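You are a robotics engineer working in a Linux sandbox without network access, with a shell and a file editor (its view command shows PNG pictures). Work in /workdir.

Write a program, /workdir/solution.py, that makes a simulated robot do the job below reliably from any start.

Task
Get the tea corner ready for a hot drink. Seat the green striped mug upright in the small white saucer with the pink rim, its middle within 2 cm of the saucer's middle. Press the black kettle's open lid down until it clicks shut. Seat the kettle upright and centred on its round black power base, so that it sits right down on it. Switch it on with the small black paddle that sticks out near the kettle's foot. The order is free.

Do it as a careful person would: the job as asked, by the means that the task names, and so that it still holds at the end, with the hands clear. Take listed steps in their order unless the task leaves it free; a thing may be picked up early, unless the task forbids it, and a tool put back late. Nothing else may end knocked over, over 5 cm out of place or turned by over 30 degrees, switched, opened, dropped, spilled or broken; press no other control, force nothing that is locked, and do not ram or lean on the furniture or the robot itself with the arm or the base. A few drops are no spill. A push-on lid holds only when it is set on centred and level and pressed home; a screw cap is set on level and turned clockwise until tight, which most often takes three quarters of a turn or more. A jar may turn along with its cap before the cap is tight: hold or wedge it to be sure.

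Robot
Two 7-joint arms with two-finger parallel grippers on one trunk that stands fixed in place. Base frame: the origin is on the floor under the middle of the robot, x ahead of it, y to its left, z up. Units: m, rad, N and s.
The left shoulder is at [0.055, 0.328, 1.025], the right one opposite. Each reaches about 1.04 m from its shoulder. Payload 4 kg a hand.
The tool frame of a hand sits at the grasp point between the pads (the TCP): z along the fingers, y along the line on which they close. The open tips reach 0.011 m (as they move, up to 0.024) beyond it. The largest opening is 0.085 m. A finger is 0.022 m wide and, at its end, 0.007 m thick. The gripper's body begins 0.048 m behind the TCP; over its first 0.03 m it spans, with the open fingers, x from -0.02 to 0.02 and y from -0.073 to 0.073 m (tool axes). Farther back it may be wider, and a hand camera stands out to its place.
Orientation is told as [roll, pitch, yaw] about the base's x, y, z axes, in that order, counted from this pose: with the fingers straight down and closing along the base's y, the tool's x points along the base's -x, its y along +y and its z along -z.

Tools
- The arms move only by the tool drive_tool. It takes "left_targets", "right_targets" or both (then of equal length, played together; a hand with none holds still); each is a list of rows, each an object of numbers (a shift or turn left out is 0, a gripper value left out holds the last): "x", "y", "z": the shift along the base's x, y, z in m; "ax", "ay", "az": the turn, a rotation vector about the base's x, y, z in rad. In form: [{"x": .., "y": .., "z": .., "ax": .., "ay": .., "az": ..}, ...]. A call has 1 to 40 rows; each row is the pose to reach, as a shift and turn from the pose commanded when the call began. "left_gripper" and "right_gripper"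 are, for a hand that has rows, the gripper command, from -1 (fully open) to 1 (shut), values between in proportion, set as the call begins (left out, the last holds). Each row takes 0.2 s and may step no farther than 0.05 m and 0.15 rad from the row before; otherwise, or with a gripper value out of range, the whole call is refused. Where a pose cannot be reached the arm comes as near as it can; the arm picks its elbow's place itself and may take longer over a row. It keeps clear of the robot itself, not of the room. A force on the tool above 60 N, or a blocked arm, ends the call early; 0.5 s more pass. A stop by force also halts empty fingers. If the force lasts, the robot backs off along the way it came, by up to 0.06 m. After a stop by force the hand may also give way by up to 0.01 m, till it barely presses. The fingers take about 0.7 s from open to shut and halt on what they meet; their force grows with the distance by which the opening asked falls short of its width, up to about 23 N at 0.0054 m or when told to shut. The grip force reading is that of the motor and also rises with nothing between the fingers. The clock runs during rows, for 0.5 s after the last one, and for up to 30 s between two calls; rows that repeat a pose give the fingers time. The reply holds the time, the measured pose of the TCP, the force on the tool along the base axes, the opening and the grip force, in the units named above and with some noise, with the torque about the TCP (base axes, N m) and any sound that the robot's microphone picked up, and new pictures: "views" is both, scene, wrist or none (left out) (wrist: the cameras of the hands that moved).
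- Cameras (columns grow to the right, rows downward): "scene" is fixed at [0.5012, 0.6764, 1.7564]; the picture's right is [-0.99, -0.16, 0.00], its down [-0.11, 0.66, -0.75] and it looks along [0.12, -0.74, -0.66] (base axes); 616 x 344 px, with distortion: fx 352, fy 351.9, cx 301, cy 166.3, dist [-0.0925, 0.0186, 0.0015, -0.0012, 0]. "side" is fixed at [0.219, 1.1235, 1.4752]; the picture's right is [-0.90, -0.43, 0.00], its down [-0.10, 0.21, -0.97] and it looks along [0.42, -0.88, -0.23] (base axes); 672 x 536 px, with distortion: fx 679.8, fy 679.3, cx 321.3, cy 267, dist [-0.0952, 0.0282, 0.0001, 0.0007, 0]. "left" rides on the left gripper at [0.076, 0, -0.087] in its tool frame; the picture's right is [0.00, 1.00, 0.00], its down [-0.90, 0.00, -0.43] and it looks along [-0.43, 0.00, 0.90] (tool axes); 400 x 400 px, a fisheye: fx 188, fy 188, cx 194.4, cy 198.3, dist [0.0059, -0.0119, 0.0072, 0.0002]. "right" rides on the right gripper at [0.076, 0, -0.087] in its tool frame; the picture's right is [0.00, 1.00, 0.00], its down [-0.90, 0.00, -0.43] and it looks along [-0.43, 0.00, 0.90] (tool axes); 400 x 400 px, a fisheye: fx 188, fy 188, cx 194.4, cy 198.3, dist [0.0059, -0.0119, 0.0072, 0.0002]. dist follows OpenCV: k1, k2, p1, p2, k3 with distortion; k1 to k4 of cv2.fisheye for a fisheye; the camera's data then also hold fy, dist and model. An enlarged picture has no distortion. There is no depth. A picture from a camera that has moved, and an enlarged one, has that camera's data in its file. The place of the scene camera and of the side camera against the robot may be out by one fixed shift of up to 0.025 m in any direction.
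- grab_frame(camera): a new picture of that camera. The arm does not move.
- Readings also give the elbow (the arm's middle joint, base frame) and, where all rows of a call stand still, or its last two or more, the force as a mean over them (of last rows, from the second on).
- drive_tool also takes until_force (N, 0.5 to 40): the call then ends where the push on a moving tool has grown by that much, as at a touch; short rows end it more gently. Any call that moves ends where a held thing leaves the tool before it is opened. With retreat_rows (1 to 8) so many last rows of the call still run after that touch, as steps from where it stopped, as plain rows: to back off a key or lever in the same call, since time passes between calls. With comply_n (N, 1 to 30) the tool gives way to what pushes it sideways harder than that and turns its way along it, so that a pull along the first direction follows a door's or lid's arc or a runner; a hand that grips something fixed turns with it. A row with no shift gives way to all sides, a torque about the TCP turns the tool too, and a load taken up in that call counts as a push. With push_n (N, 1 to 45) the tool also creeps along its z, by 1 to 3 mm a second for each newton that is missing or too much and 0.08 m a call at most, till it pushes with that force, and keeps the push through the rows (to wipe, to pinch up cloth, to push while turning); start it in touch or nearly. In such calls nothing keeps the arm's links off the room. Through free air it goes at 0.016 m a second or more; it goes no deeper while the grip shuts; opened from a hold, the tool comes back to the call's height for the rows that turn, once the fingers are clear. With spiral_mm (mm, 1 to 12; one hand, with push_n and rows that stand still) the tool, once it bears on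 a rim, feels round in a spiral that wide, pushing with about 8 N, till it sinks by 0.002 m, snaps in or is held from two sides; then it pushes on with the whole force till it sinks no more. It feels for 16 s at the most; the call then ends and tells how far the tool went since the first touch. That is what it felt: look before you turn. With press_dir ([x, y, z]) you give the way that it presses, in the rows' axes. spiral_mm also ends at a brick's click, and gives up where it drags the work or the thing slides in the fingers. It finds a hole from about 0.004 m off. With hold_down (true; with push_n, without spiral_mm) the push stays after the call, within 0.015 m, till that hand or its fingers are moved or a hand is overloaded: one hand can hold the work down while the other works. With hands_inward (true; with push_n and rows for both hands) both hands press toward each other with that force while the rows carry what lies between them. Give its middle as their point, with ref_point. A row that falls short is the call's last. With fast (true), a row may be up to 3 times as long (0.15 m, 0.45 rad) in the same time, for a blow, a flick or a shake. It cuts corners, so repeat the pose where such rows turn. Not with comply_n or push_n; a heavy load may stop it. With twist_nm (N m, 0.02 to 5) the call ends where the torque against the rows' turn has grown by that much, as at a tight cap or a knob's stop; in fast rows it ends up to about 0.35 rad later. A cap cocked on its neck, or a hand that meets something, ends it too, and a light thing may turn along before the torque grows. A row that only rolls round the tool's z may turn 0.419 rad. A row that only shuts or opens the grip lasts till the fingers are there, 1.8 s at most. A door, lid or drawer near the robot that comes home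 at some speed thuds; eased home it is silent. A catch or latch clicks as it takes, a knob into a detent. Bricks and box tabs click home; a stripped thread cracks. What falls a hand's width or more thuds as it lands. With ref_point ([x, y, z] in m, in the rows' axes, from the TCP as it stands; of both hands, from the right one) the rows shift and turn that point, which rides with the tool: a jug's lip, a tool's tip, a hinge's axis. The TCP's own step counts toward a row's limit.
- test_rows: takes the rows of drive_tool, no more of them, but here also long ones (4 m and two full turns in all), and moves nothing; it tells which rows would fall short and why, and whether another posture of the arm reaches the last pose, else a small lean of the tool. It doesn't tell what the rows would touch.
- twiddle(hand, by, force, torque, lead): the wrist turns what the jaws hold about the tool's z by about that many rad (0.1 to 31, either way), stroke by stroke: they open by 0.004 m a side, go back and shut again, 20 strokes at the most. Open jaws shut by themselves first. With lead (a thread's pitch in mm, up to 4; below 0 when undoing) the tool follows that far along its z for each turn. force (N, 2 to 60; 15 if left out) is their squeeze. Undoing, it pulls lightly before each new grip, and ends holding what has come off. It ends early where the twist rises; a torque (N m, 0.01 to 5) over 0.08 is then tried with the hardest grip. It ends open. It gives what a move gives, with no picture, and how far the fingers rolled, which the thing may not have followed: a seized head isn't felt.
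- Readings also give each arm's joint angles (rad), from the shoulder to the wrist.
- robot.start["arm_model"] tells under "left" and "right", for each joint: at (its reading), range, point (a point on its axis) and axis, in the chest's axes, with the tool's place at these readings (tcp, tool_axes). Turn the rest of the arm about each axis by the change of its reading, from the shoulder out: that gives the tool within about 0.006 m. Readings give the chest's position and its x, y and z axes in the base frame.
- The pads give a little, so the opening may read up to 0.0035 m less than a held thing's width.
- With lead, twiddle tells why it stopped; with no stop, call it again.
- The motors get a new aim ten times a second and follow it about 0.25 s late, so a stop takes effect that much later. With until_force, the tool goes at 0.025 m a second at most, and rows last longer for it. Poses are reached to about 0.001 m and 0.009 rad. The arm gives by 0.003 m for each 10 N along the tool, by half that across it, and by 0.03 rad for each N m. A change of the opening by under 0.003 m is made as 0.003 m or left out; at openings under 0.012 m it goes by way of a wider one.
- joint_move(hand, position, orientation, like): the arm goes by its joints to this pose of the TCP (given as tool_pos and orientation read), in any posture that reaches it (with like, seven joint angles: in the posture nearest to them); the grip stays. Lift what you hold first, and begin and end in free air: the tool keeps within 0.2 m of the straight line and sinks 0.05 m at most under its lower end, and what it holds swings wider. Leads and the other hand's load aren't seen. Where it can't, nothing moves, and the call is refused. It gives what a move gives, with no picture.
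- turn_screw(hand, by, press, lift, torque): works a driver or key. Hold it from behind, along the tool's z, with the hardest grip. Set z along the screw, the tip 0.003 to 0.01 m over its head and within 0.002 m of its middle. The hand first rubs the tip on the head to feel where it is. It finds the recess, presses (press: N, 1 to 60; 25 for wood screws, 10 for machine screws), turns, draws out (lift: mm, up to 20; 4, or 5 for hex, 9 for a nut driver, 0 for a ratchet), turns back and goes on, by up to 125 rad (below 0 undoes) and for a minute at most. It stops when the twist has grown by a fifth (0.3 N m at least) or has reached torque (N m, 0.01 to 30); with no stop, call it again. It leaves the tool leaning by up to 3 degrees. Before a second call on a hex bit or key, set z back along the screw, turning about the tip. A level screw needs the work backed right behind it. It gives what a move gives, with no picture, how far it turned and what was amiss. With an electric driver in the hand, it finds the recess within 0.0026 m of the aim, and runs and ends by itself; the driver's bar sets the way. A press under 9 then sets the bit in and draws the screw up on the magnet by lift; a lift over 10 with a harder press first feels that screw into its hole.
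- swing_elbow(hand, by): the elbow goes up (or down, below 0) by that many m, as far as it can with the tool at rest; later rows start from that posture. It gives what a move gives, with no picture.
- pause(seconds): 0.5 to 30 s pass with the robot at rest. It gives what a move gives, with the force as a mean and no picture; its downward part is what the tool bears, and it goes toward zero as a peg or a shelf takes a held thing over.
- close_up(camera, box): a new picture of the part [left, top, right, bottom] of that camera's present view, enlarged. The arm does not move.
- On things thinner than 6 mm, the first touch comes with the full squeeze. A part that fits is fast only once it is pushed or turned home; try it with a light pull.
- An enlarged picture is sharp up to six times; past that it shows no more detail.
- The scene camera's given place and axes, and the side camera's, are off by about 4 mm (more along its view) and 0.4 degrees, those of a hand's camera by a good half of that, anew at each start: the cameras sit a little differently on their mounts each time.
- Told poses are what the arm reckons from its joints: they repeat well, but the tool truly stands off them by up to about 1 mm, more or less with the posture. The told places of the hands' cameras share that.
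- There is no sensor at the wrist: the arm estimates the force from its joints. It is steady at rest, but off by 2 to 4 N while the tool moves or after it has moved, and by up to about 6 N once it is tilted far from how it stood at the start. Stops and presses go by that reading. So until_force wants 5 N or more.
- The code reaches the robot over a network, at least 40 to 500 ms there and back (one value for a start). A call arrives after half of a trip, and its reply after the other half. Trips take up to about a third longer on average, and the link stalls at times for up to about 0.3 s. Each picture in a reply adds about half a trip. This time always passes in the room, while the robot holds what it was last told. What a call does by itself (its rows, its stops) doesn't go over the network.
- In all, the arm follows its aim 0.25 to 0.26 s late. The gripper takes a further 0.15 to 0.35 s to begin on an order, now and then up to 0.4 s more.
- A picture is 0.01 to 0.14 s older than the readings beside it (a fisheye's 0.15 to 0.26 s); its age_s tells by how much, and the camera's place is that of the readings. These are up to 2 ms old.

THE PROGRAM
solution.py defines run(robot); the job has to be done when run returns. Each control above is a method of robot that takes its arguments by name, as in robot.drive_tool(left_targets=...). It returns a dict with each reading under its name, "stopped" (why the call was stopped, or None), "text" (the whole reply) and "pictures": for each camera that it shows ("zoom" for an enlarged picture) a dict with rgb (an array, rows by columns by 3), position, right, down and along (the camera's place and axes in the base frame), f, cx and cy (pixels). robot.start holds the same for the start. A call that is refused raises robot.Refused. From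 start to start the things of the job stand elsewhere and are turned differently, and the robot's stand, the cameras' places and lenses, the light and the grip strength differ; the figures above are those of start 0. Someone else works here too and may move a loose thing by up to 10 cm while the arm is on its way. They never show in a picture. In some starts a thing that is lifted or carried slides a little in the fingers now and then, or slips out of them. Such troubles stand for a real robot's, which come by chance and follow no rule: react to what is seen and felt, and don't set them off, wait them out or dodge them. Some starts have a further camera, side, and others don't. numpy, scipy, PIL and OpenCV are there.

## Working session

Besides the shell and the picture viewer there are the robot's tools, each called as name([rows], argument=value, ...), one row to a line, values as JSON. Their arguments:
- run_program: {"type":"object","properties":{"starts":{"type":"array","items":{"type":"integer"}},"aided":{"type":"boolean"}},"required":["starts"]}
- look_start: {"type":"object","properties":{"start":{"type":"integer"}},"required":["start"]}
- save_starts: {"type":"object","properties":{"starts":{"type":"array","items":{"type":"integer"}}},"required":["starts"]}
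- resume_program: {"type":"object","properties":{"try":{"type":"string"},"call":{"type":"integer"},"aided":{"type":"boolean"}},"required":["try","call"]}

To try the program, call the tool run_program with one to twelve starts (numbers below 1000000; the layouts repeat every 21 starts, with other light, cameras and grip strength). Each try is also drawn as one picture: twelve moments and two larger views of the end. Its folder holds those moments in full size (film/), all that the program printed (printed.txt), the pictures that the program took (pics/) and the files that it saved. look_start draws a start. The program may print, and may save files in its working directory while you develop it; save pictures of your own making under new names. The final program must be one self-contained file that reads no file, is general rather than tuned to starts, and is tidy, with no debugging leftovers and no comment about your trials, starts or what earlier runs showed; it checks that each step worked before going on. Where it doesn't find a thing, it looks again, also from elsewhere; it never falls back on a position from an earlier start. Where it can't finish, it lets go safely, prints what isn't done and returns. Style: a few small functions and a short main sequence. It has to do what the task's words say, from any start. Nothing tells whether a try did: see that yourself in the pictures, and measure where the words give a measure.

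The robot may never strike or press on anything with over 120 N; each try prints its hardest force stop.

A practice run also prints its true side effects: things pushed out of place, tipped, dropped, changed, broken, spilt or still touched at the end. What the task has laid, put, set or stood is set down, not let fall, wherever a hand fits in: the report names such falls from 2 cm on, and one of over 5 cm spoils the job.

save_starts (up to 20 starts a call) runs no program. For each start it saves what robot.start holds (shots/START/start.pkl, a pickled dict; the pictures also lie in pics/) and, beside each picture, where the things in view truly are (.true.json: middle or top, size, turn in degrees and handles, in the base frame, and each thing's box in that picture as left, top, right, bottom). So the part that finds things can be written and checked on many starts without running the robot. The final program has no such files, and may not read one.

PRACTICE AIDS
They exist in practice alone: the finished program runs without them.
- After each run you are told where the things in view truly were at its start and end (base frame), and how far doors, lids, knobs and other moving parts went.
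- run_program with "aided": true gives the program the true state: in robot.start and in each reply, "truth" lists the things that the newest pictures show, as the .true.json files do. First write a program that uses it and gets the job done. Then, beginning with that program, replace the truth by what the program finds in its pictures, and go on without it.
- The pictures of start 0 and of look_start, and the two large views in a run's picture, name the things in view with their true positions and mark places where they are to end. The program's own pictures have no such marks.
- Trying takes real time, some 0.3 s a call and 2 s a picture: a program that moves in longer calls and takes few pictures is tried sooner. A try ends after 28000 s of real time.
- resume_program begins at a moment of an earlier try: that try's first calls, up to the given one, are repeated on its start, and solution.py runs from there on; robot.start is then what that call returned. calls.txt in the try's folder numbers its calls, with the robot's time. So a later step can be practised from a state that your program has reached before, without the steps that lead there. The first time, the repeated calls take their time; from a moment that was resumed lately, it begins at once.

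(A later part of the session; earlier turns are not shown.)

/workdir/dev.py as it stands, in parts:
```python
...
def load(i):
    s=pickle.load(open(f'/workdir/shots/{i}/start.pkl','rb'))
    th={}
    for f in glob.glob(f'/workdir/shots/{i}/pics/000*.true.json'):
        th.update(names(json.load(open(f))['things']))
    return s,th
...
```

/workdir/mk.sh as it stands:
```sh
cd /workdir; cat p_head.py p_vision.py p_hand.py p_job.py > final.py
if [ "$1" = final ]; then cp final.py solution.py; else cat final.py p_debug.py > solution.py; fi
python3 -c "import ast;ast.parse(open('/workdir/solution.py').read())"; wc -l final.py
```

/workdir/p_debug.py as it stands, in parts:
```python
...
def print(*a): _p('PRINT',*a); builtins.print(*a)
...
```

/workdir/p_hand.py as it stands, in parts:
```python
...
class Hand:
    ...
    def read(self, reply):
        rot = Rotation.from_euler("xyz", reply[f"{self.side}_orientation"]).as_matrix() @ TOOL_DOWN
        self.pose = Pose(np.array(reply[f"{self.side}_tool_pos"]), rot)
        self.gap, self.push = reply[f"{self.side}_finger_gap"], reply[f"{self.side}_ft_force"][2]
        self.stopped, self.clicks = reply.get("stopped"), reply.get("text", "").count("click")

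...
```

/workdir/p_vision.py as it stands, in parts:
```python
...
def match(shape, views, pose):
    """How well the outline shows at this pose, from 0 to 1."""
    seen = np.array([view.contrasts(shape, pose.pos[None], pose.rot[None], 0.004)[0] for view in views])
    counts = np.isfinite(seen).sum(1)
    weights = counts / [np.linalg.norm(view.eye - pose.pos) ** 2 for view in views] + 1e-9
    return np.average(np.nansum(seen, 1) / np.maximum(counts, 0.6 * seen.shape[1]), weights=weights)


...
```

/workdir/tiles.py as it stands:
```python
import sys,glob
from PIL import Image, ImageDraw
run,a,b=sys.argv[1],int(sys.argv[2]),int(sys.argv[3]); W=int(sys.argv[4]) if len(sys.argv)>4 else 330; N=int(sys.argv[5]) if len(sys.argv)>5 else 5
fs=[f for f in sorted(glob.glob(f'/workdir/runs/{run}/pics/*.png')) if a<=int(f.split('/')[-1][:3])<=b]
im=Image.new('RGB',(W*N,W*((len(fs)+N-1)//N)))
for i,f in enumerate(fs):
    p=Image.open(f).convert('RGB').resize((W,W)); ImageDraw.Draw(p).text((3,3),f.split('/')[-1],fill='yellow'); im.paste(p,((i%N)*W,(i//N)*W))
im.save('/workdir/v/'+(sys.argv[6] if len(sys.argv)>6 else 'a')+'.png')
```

View /workdir/v/a.png

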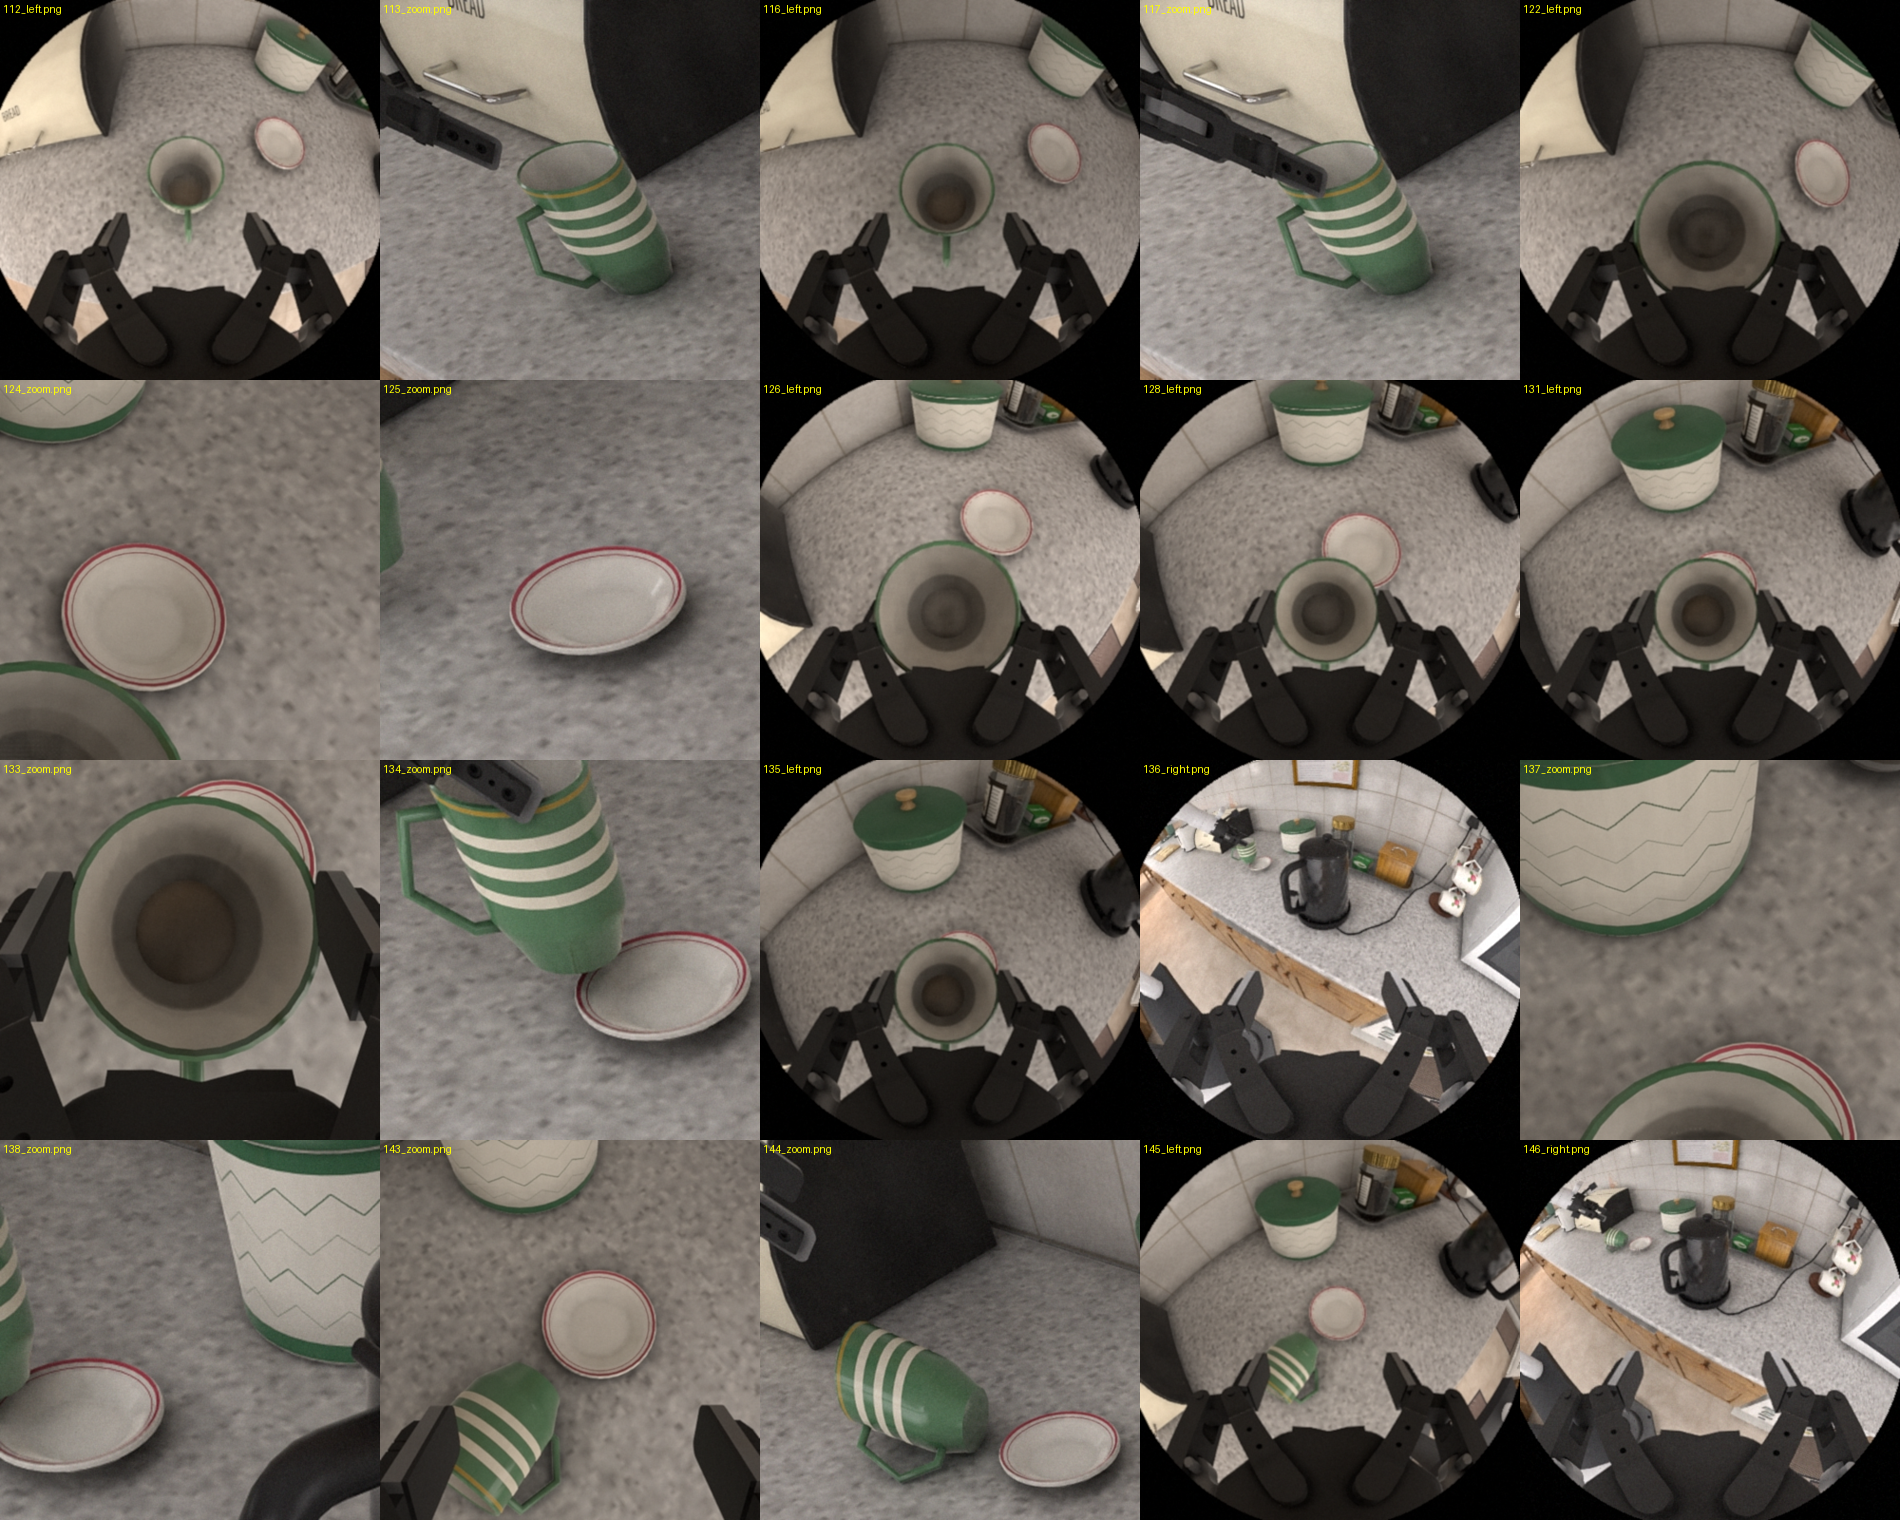

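```bash
cd /workdir && python3 tiles.py 020_start100 112 158 380 5 a; python3 - <<'E'
import pickle,json,glob
for s in range(21):
    seen={}
    for f in glob.glob(f'/workdir/shots/{s}/pics/*.true.json'):
        for t in json.load(open(f))['things']:
            seen.setdefault(t['name']+('_top' if 'top' in t else ''),t)
    m=seen['green mug']; k=seen['kettle']; sa=seen.get('rose saucer',{})
    print(s,m['centre'][:2],m['yaw'],sa.get('centre'),k['centre'][:2],k['yaw'],[n for n in seen if n not in('green mug','kettle','kettle lid','kettle switch','kettle base','kettle base_top','rose saucer')])
E
```

```text
0 [0.757, 0.305] 180.0 [0.761, 0.11, 0.955] [0.657, -0.063] 170.0 []
1 [0.612, 0.385] 180.0 [0.716, 0.235, 0.955] [0.6, 0.035] 176.0 []
2 [0.641, 0.311] 180.0 [0.853, 0.232, 0.955] [0.769, -0.021] -175.0 []
3 [0.705, 0.32] 180.0 [0.802, 0.146, 0.955] [0.651, -0.08] -180.0 []
4 [0.752, 0.363] 180.0 [0.858, 0.086, 0.955] [0.667, -0.103] -166.0 []
5 [0.684, 0.24] 180.0 [0.808, -0.042, 0.955] [0.574, -0.018] -120.0 []
6 [0.626, 0.3] 180.0 [0.625, 0.013, 0.955] [0.601, -0.13] -180.0 []
7 [0.597, 0.369] 180.0 [0.608, 0.103, 0.955] [0.644, -0.14] 145.0 []
8 [0.797, 0.419] 180.0 [0.816, 0.141, 0.955] [0.587, 0.098] -176.0 []
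9 [0.66, 0.31] 180.0 [0.788, 0.113, 0.955] [0.723, -0.105] -141.0 []
10 [0.639, 0.234] 180.0 [0.64, 0.066, 0.955] [0.611, -0.088] 179.0 []
11 [0.632, 0.259] 180.0 [0.675, 0.098, 0.955] [0.649, -0.103] -163.0 []
12 [0.766, 0.367] 180.0 [0.582, 0.141, 0.955] [0.622, -0.085] -171.0 []
13 [0.604, 0.279] 180.0 [0.789, -0.009, 0.955] [0.571, -0.013] 94.0 []
14 [0.564, 0.38] 180.0 [0.666, 0.087, 0.955] [0.647, -0.072] 179.0 []
15 [0.545, 0.483] 180.0 [0.767, 0.211, 0.955] [0.56, -0.071] 83.0 []
16 [0.794, 0.398] 180.0 [0.857, 0.19, 0.955] [0.641, -0.004] -139.0 []
17 [0.759, 0.39] 180.0 [0.815, -0.026, 0.955] [0.627, -0.026] 87.0 []
18 [0.65, 0.397] 180.0 [0.747, 0.167, 0.955] [0.623, -0.088] -140.0 []
19 [0.538, 0.323] 180.0 [0.746, 0.05, 0.955] [0.566, -0.08] 180.0 []
20 [0.823, 0.279] 180.0 [0.769, 0.052, 0.955] [0.568, -0.177] 88.0 []
```

View /workdir/v/a.png

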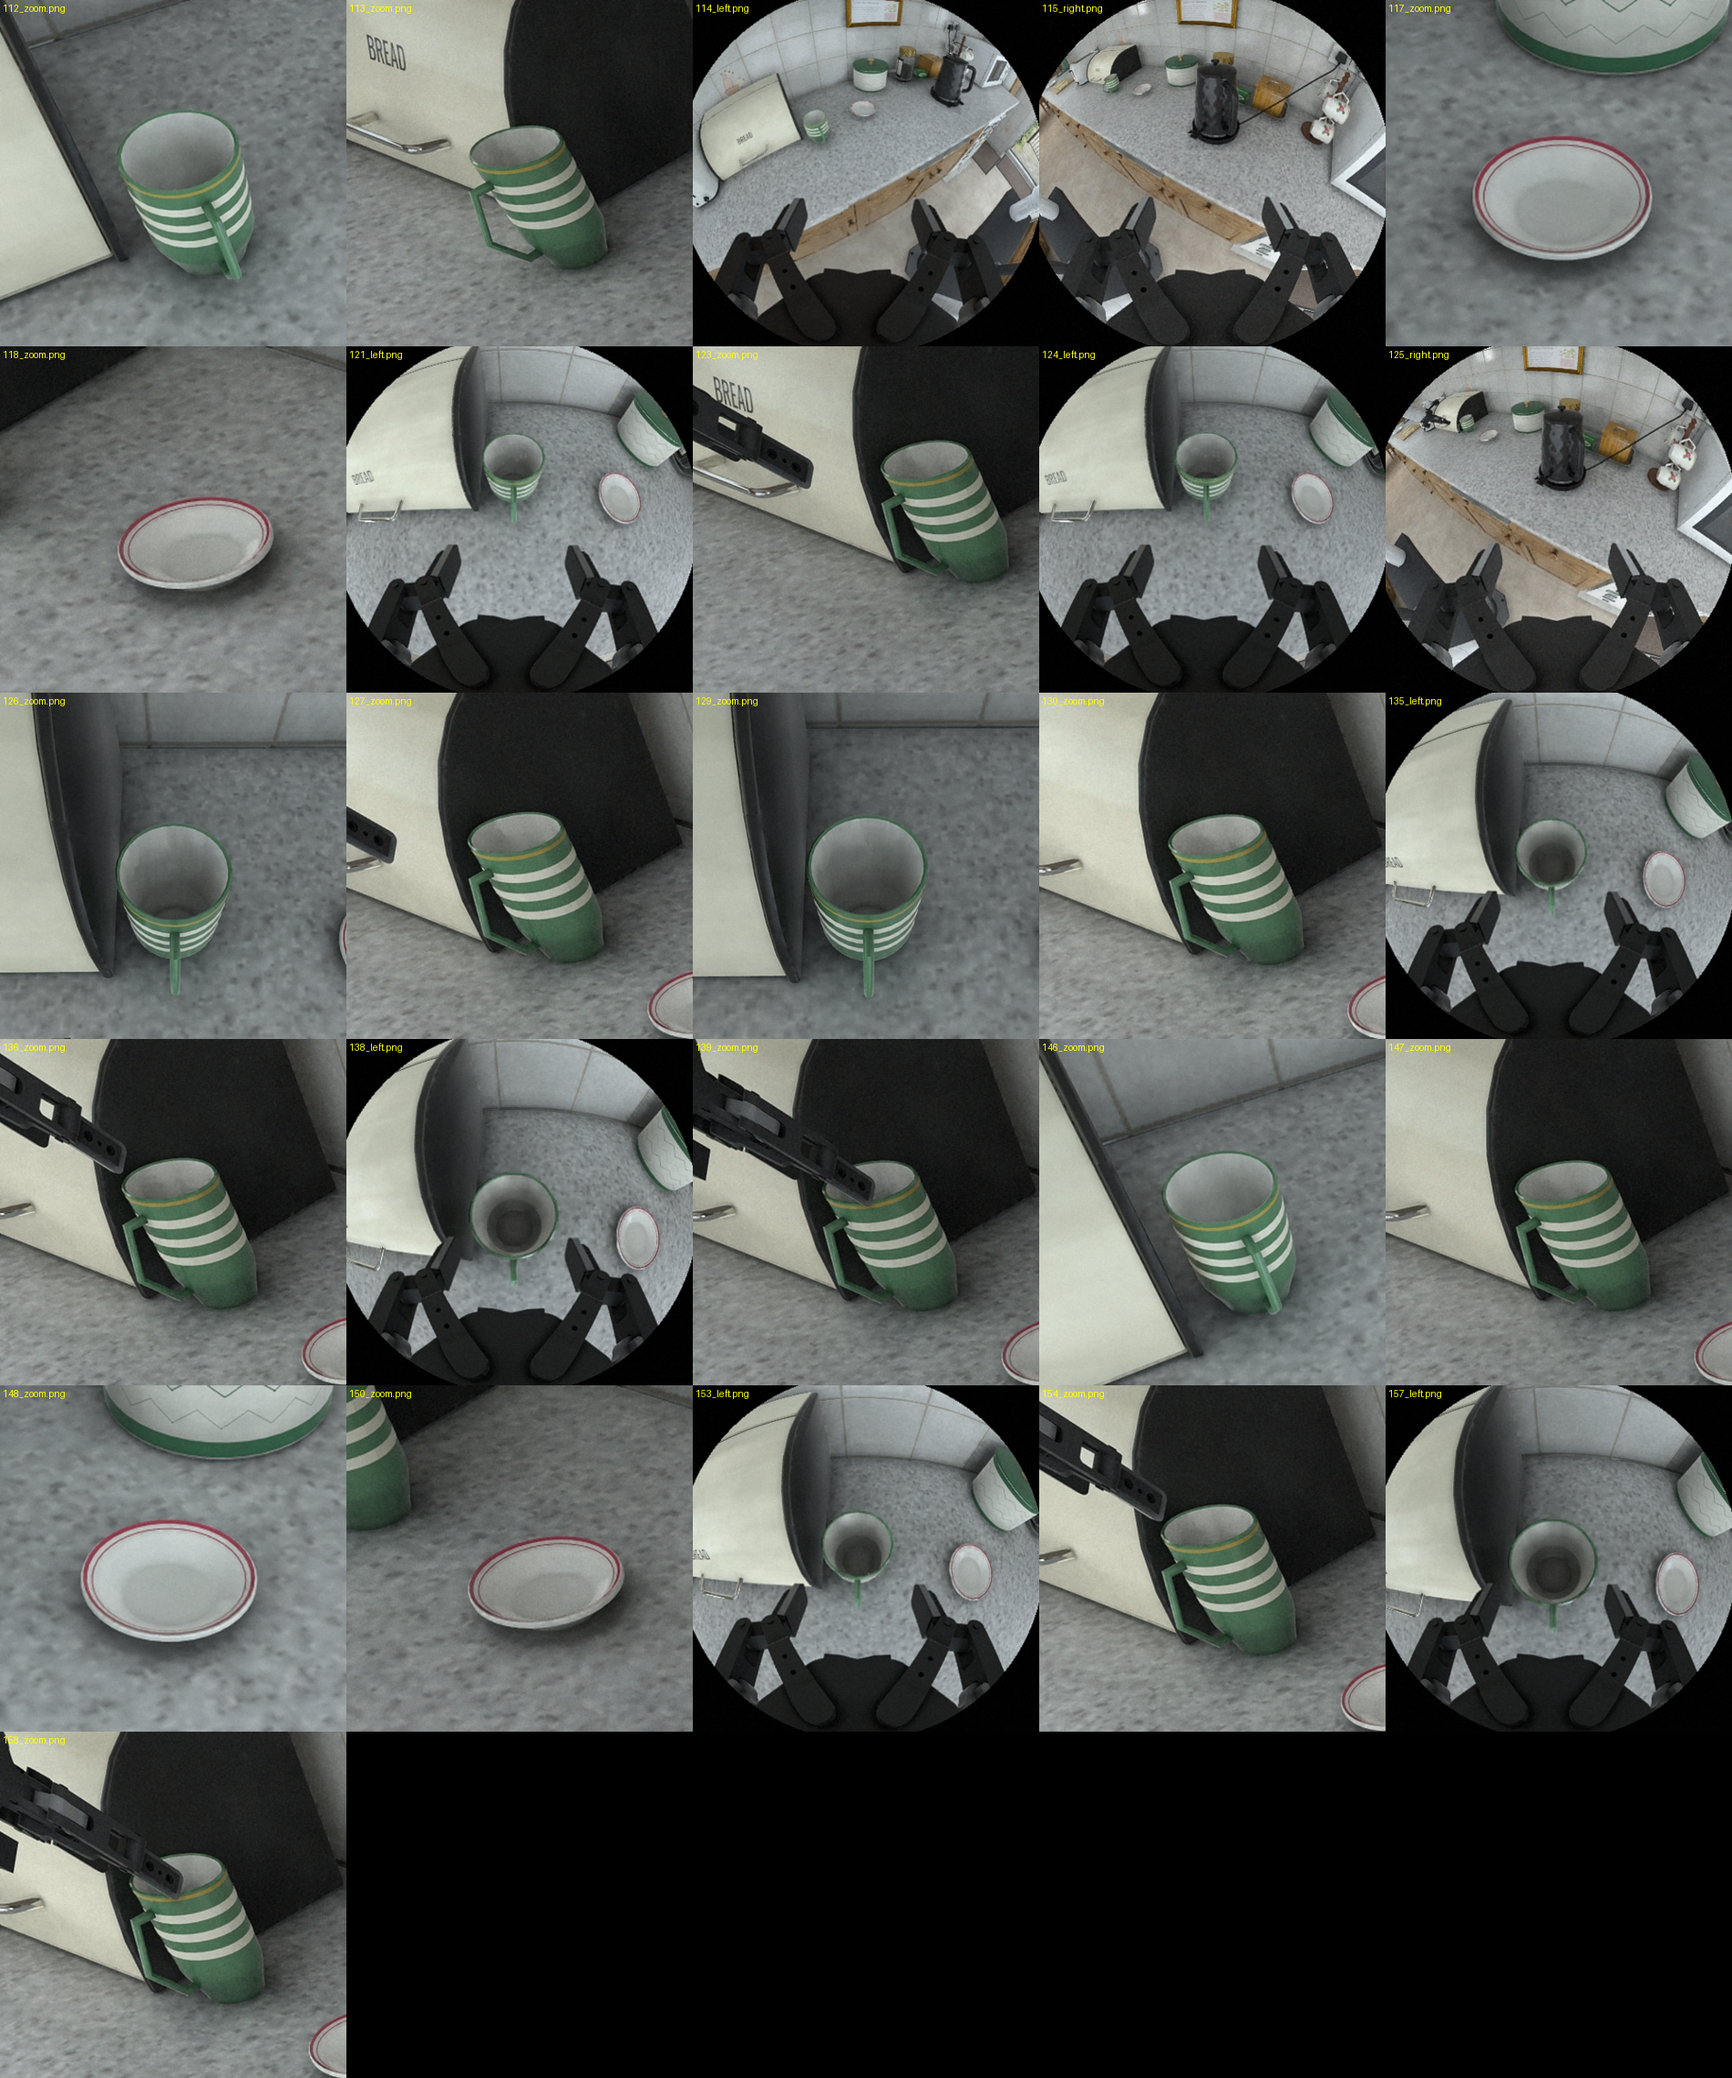

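```bash
cd /workdir && cat > solution.py <<'E'
import numpy as np
from scipy.spatial.transform import Rotation
def run(robot):
    r=robot.pause(seconds=0.5)
    def show(r,t): print(t,r['left_tool_pos'],r['left_orientation'],'F',r['left_ft_force'],'T',r['left_ft_torque'],r.get('stopped'))
    show(r,'rest')
    R=Rotation.from_euler('xyz',r['left_orientation']).as_matrix()@np.diag([-1.,1,-1])
    z=R[:,2]
    for k in range(2):
        r=robot.drive_tool(left_targets=[dict(zip('xyz',map(float,z*d))) for d in np.linspace(.0075,.06,8)],until_force=8)
        show(r,'touch')
        r=robot.pause(seconds=0.5); show(r,'after')
        robot.grab_frame(camera='left')
        r=robot.drive_tool(left_targets=[dict(zip('xyz',map(float,-z*d))) for d in np.linspace(.0075,.045,6)])
        show(r,'back')
E
```

```text
(no output)
```

resume_program(try="020_start100", call=113)

```text
start 100: the program ran to its end; ended at 246 s after 9 calls; force stops 0; side effects: none; picture: runs/021_start100/film.png
truly, at the start (base frame, m): green mug middle [0.794, 0.398, 0.993], turned 180.0 degrees; rose saucer middle [0.857, 0.19, 0.955], turned 30.0 degrees; kettle lid middle [0.624, -0.019, 1.209], turned to 81.9 degrees (shut 0.0, open 82.0); kettle middle [0.641, -0.004, 1.047], turned -139.0 degrees; kettle base top [0.776, -0.26, 0.962], turned 12.0 degrees; kettle switch middle [0.562, 0.051, 0.967], turned to -0.0 degrees (shut 0.0, open 14.0); kettle base middle [0.776, -0.26, 0.956], turned 82.0 degrees
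truly, at the end (base frame, m): green mug middle [0.862, 0.396, 0.993], turned -180.0 degrees; rose saucer middle [0.857, 0.19, 0.955], turned 30.0 degrees; kettle lid middle [0.794, -0.267, 1.174], turned to -0.0 degrees (shut 0.0, open 82.0); kettle middle [0.772, -0.291, 1.07], turned -129.0 degrees; kettle base top [0.787, -0.274, 0.962], turned 17.0 degrees; kettle switch middle [0.68, -0.255, 0.992], turned to 0.0 degrees (shut 0.0, open 14.0); bread bin lid middle [0.898, 0.645, 1.061], turned to -0.0 degrees (shut 0.0, open 78.0); bread bin middle [0.964, 0.645, 1.037], turned -90.0 degrees; biscuit tin lid middle [1.03, 0.05, 1.076], turned 180.0 degrees; biscuit tin middle [1.03, 0.05, 1.004], turned -180.0 degrees; odds drawer middle [0.738, 0.13, 0.755], slid to 0.0 (shut 0.0, open 0.35); cutlery drawer middle [0.737, 0.69, 0.755], slid to 0.0 (shut 0.0, open 0.35)
truly, parts that move: kettle lid turns from 0 (shut) to 82 (open) degrees: 81.9 at the start, -0 to 81.9 on the way, -0 at the end; kettle switch turns from 0 (shut) to 14 (open) degrees: -0 at the start, -0 to -0 on the way, 0 at the end; pull-out table slides from 0 (shut) to 340 (open) mm: 0 at the start, 0 to 0 on the way, 0 at the end; odds drawer slides from 0 (shut) to 350 (open) mm: 0 at the start, 0 to 0 on the way, 0 at the end; egg cup drawer slides from 0 (shut) to 350 (open) mm: 0 at the start, 0 to 0 on the way, 0 at the end; tea box lid turns from 0 (shut) to 92 (open) degrees: -0 at the start, -0 to -0 on the way, -0 at the end; bread bin lid turns from 0 (shut) to 78 (open) degrees: -0 at the start, -0 to -0 on the way, -0 at the end; cutlery drawer slides from 0 (shut) to 350 (open) mm: 0 at the start, 0 to 0 on the way, 0 at the end
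rest [0.8428, 0.3969, 1.0599] [-0.007, 0.702, 3.133] F [-0.2, -1.2, -0.9] T [0.05, -0.02, 0.12] None
touch [0.8736, 0.3971, 1.0236] [-0.007, 0.703, 3.133] F [0.4, -0.2, -2.7] T [-0.03, -0.21, 0.08] stopped in row 8 (left hand): the force on the tool changed by as much as was asked; the commanded pose now lies on the row's line, as far along as the tool got
after [0.8733, 0.3975, 1.0236] [-0.007, 0.702, 3.133] F [0.1, -1.0, -2.0] T [0.02, -0.22, 0.26] None
back [0.844, 0.3972, 1.0579] [-0.007, 0.703, 3.133] F [1.0, -0.1, -2.7] T [-0.1, -0.19, 0.07] None
touch [0.874, 0.3971, 1.0227] [-0.007, 0.703, 3.133] F [0.4, 0.2, -2.8] T [-0.25, -0.15, 0.13] stopped in row 8 (left hand): the force on the tool changed by as much as was asked; the commanded pose now lies on the row's line, as far along as the tool got
after [0.8739, 0.3973, 1.0227] [-0.007, 0.702, 3.133] F [0.4, 0.2, -2.8] T [-0.26, -0.16, 0.12] None
back [0.8452, 0.3972, 1.0573] [-0.007, 0.703, 3.133] F [-0.2, -1.0, -2.4] T [0.05, -0.23, 0.09] None
```

```bash
cd /workdir && sh mk.sh final; python3 - <<'E'
import re,glob,numpy as np
F=[];T=[]
for f in sorted(glob.glob('/workdir/runs/01[789]*/log.txt')):
    L=open(f).read().split('\n')
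    for i,l in enumerate(L):
        m=re.match(r'(\d+)\s+V (\S+) (near|wide) #(\d+) saucer .* M([-\d.]+) (\S+) (\S+) ERR \[(.*?)\]',l)
        if m and m[3]=='near':
            e=np.linalg.norm([float(x) for x in m[8].split()])
            (F if e>12 else T).append((float(m[5]),m[6],m[7],round(e),f.split('/')[-2],m[1],m[2]))
print('false',len(F)); [print(x) for x in sorted(F,reverse=True)[:14]]
print('true',len(T)); [print(x) for x in sorted(T)[:45]]
E
echo; for f in runs/01[4789]*/log.txt; do echo -n "$(echo $f | cut -d/ -f2): "; grep "V held.*mug" $f | sed 's/.*mug \[[^]]* \([0-9.]*\) *\] .*ERR \[\([^]]*\)\].*/\1(\2)/' | tr -s ' ' | tr '\n' ' '; echo; done
```

```text
766 final.py
false 22
(0.93, '0.00z', '0.93z', 12, '018_start53', '237', 'spot')
(0.88, '0.00z', '0.88z', 15, '019_start43', '224', 'spot')
(0.33, '0.31z', '0.34z', 550, '019_start26', '164', 'find')
(0.31, '0.16z', '0.40z', 247, '018_start47', '149', 'find')
(0.3, '0.33z', '0.28z', 230, '019_start26', '164', 'find')
(0.29, '0.32z', '0.14z', 195, '019_start26', '214', 'spot')
(0.24, '0.19z', '0.26z', 550, '018_start47', '149', 'find')
(0.21, '0.22z', '0.14z', 202, '018_start47', '191', 'spot')
(0.16, '0.17z', '0.07z', 153, '018_start50', '205', 'check_seated/check_seated')
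(0.15, '0.16z', '0.01z', 193, '018_start47', '200', 'check_seated/check_seated')
(0.13, '0.15z', '0.02z', 96, '018_start53', '246', 'check_seated/check_seated')
(0.13, '0.14z', '0.08z', 93, '019_start49', '193', 'check_seated/check_seated')
(0.13, '0.14z', '0.06z', 144, '019_start51', '283', 'check_seated/check_seated')
(0.13, '0.14z', '0.02z', 95, '018_start52', '293', 'check_seated/check_seated')
true 75
(0.4, '0.00z', '0.40z', 4, '018_start47', '191', 'spot')
(0.42, '0.00z', '0.42z', 4, '019_start26', '214', 'spot')
(0.47, '0.53z', '0.17z', 1, '018_start47', '200', 'check_seated/check_seated')
(0.48, '0.56z', '0.06z', 1, '019_start38', '250', 'check_seated/check_seated')
(0.49, '0.52z', '0.27z', 1, '018_start50', '205', 'check_seated/check_seated')
(0.51, '0.51z', '0.46z', 2, '019_start54', '195', 'check_seated/check_seated')
(0.51, '0.52z', '0.45z', 4, '019_start60', '206', 'check_seated/check_seated')
(0.51, '0.54z', '0.18z', 1, '019_start57', '196', 'check_seated/check_seated')
(0.51, '0.57z', '0.17z', 2, '019_start26', '224', 'check_seated/check_seated')
(0.52, '0.54z', '0.37z', 1, '019_start51', '283', 'check_seated/check_seated')
(0.52, '0.54z', '0.42z', 2, '019_start60', '206', 'check_seated/check_seated')
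(0.52, '0.56z', '0.09z', 0, '018_start44', '217', 'check_seated/check_seated')
(0.52, '0.57z', '0.26z', 1, '018_start53', '246', 'check_seated/check_seated')
(0.52, '0.58z', '0.14z', 2, '019_start43', '232', 'check_seated/check_seated')
(0.52, '0.58z', '0.16z', 1, '019_start43', '232', 'check_seated/check_seated')
(0.53, '0.58z', '0.27z', 1, '019_start49', '193', 'check_seated/check_seated')
(0.54, '0.54z', '0.52z', 0, '018_start46', '213', 'check_seated/check_seated')
(0.54, '0.57z', '0.26z', 1, '019_start58', '223', 'check_seated/check_seated')
(0.55, '0.57z', '0.48z', 2, '018_start52', '293', 'check_seated/check_seated')
(0.56, '0.58z', '0.43z', 2, '019_start54', '195', 'check_seated/check_seated')
(0.56, '0.60z', '0.24z', 3, '019_start21', '242', 'check_seated/check_seated')
(0.57, '0.57z', '0.55z', 2, '019_start45', '218', 'check_seated/check_seated')
(0.58, '0.57z', '0.63z', 2, '019_start55', '215', 'check_seated/check_seated')
(0.58, '0.57z', '0.63z', 3, '019_start55', '215', 'check_seated/check_seated')
(0.62, '0.97z', '0.29z', 8, '019_start55', '166', 'find')
(0.62, '1.00z', '0.08z', 3, '018_start53', '191', 'find')
(0.63, '1.00z', '0.10z', 7, '019_start26', '182', 'find')
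(0.64, '0.99z', '0.12z', 1, '019_start21', '177', 'find')
(0.68, '0.97z', '0.23z', 3, '018_start50', '160', 'find')
(0.69, '0.98z', '0.32z', 5, '018_start46', '168', 'find')
(0.7, '0.98z', '0.20z', 1, '019_start58', '160', 'find')
(0.71, '0.99z', '0.38z', 2, '019_start51', '226', 'find')
(0.72, '0.99z', '0.27z', 7, '019_start45', '169', 'find')
(0.72, '1.00z', '0.07z', 3, '019_start43', '180', 'find')
(0.72, '1.00z', '0.16z', 2, '019_start57', '151', 'find')
(0.74, '1.00z', '0.32z', 4, '019_start49', '150', 'find')
(0.74, '1.00z', '0.36z', 2, '018_start47', '164', 'find')
(0.77, '0.99z', '0.46z', 2, '019_start51', '179', 'find')
(0.8, '0.00z', '0.80z', 6, '018_start44', '209', 'spot')
(0.8, '0.99z', '0.56z', 4, '018_start52', '248', 'find')
(0.81, '0.94z', '0.69z', 0, '019_start38', '189', 'find')
(0.81, '1.00z', '0.46z', 3, '019_start54', '148', 'find')
(0.82, '0.00z', '0.82z', 1, '019_start60', '198', 'spot')
(0.83, '0.00z', '0.83z', 9, '019_start58', '215', 'spot')
(0.86, '0.00z', '0.86z', 10, '019_start57', '189', 'spot')

014_start23: 0.983(-2. 0. -1.) 0.987( 2. -0. 2.) 0.986(0. 1. 1.) 
014_start25: 0.984( 5. -1. -1.) 0.984( 2. -1. -3.) 0.985( 4. -2. -2.) 
014_start26: ( 3. 1. -4.) 0.983( 3. 4. -6.) 0.988( 3. -2. -3.) 
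014_start29: 0.961( 4. -3. 14.) 0.976(-2. 2. 1.) 0.985(-1. -0. 2.) 0.985(-2. 0. 1.) 0.985(-2. 1. 0.) 0.986(-1. -0. 1.) 
014_start33: 0.985(-1. -1. 1.) 0.985(1. 0. 1.) 0.985(-0. -0. 1.) 
014_start40: 0.988(0. 1. 3.) 0.984(-0. -1. 2.) 0.984(1. 1. 2.) 
017_start44: (-4. 1. 3.) (-3. 4. 2.) 0.982(-3. 4. 2.) 0.981(-3. 4. 2.) 
017_start47: 0.983(-0. 1. 2.) 0.981(-1. 1. 2.) (0. 1. 2.) 0.981(-1. 1. 2.) 
017_start48: (-2. 2. 0.) 0.981(-1. 2. 0.) 0.981(-1. 3. 1.) 0.982(-1. 3. 1.) 
017_start52: 0.982(-3. -0. 1.) 0.979(-2. 1. -1.) 0.981(-1. 1. -0.) 0.981(-2. 1. 0.) 
017_start53: 0.981(-2. 2. 1.) 0.981(-1. 2. -0.) ( 1. 2. -1.) 0.981( 0. 3. -1.) 0.982( 0. 3. -0.) 0.981( 0. 3. -1.) ( 0. 2. -2.) 0.981( 0. 2. -2.) 
017_start56: ( 0. -0. 0.) 0.982(0. 0. 1.) 0.982(-1. 1. 1.) 0.981(-1. 0. 1.) 
018_start44: 0.981(-1. 0. 1.) 0.982(-1. 2. 2.) 0.979(-0. 1. 1.) 0.982(-1. 2. 1.) 
018_start46: 0.982(-0. -0. 1.) 0.981( 0. -0. 1.) 0.982(0. 1. 2.) 0.981( 0. -0. 1.) 
018_start47: 0.983(-1. 1. 2.) 0.981(-1. 1. 2.) 0.981(0. 1. 2.) 0.982(-1. 1. 2.) 
018_start50: (-1. 0. -0.) 0.981(-0. 1. 0.) 0.981(-0. 2. 0.) 0.982(-1. 1. 1.) 
018_start52: 0.981(-3. -1. 1.) (-2. 1. 0.) 0.981(-2. 1. 0.) 0.981(-3. 1. -0.) 
018_start53: (-1. 3. -1.) 0.982(-0. 2. -0.) 0.981(-0. 2. -0.) 0.981( 0. 2. -0.) 
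019_start21: 0.982(-1. 2. 2.) (-1. 2. 0.) 0.981(-1. 2. 1.) (0. 2. 0.) 
019_start26: 0.982(-0. 1. 2.) (1. 1. 0.) 0.981( 0. 0. -0.) 0.981( 1. 1. -0.) 
019_start38: 0.981(0. 0. 1.) 0.981(0. 0. 1.) 0.981(0. 0. 0.) 0.981(-1. 0. 0.) 
019_start43: 0.946(-5. -0. 1.) (-4. 3. 2.) (-4. 3. 1.) (-4. 2. 1.) 
019_start45: (-2. 2. 0.) 0.981(-0. 2. -0.) 0.981(-0. 2. 0.) (-0. 2. 0.) 
019_start49: 0.982(-1. 1. 1.) (1. 2. 0.) 0.982(-0. 1. 1.) 0.981(-0. 2. 1.) 
019_start51: 0.956(-1. 1. 1.) (1. 1. 0.) 0.981(1. 1. 1.) 0.982(0. 1. 1.) (0. 1. 1.) 
019_start54: 0.982(-1. 2. 1.) (0. 4. 0.) 0.982(1. 4. 1.) (1. 3. 1.) 
019_start55: 0.983(-1. -1. 3.) 0.981(-2. 1. 3.) 0.982(-2. -0. 3.) 0.981(-2. 1. 4.) 
019_start57: 0.982(-0. -0. 1.) 0.982(-0. 1. 2.) 0.981(-0. 1. 1.) 0.981(-0. 1. 1.) 
019_start58: 0.982(-1. -0. 1.) 0.981(0. 0. 0.) 0.981(-0. 0. 1.) 0.981( 0. -0. 1.) 
019_start60: 0.981(-1. 2. 1.) 0.981(1. 3. 1.) 0.976( 1. 3. -0.) 0.981( 1. 3. -0.) 
```

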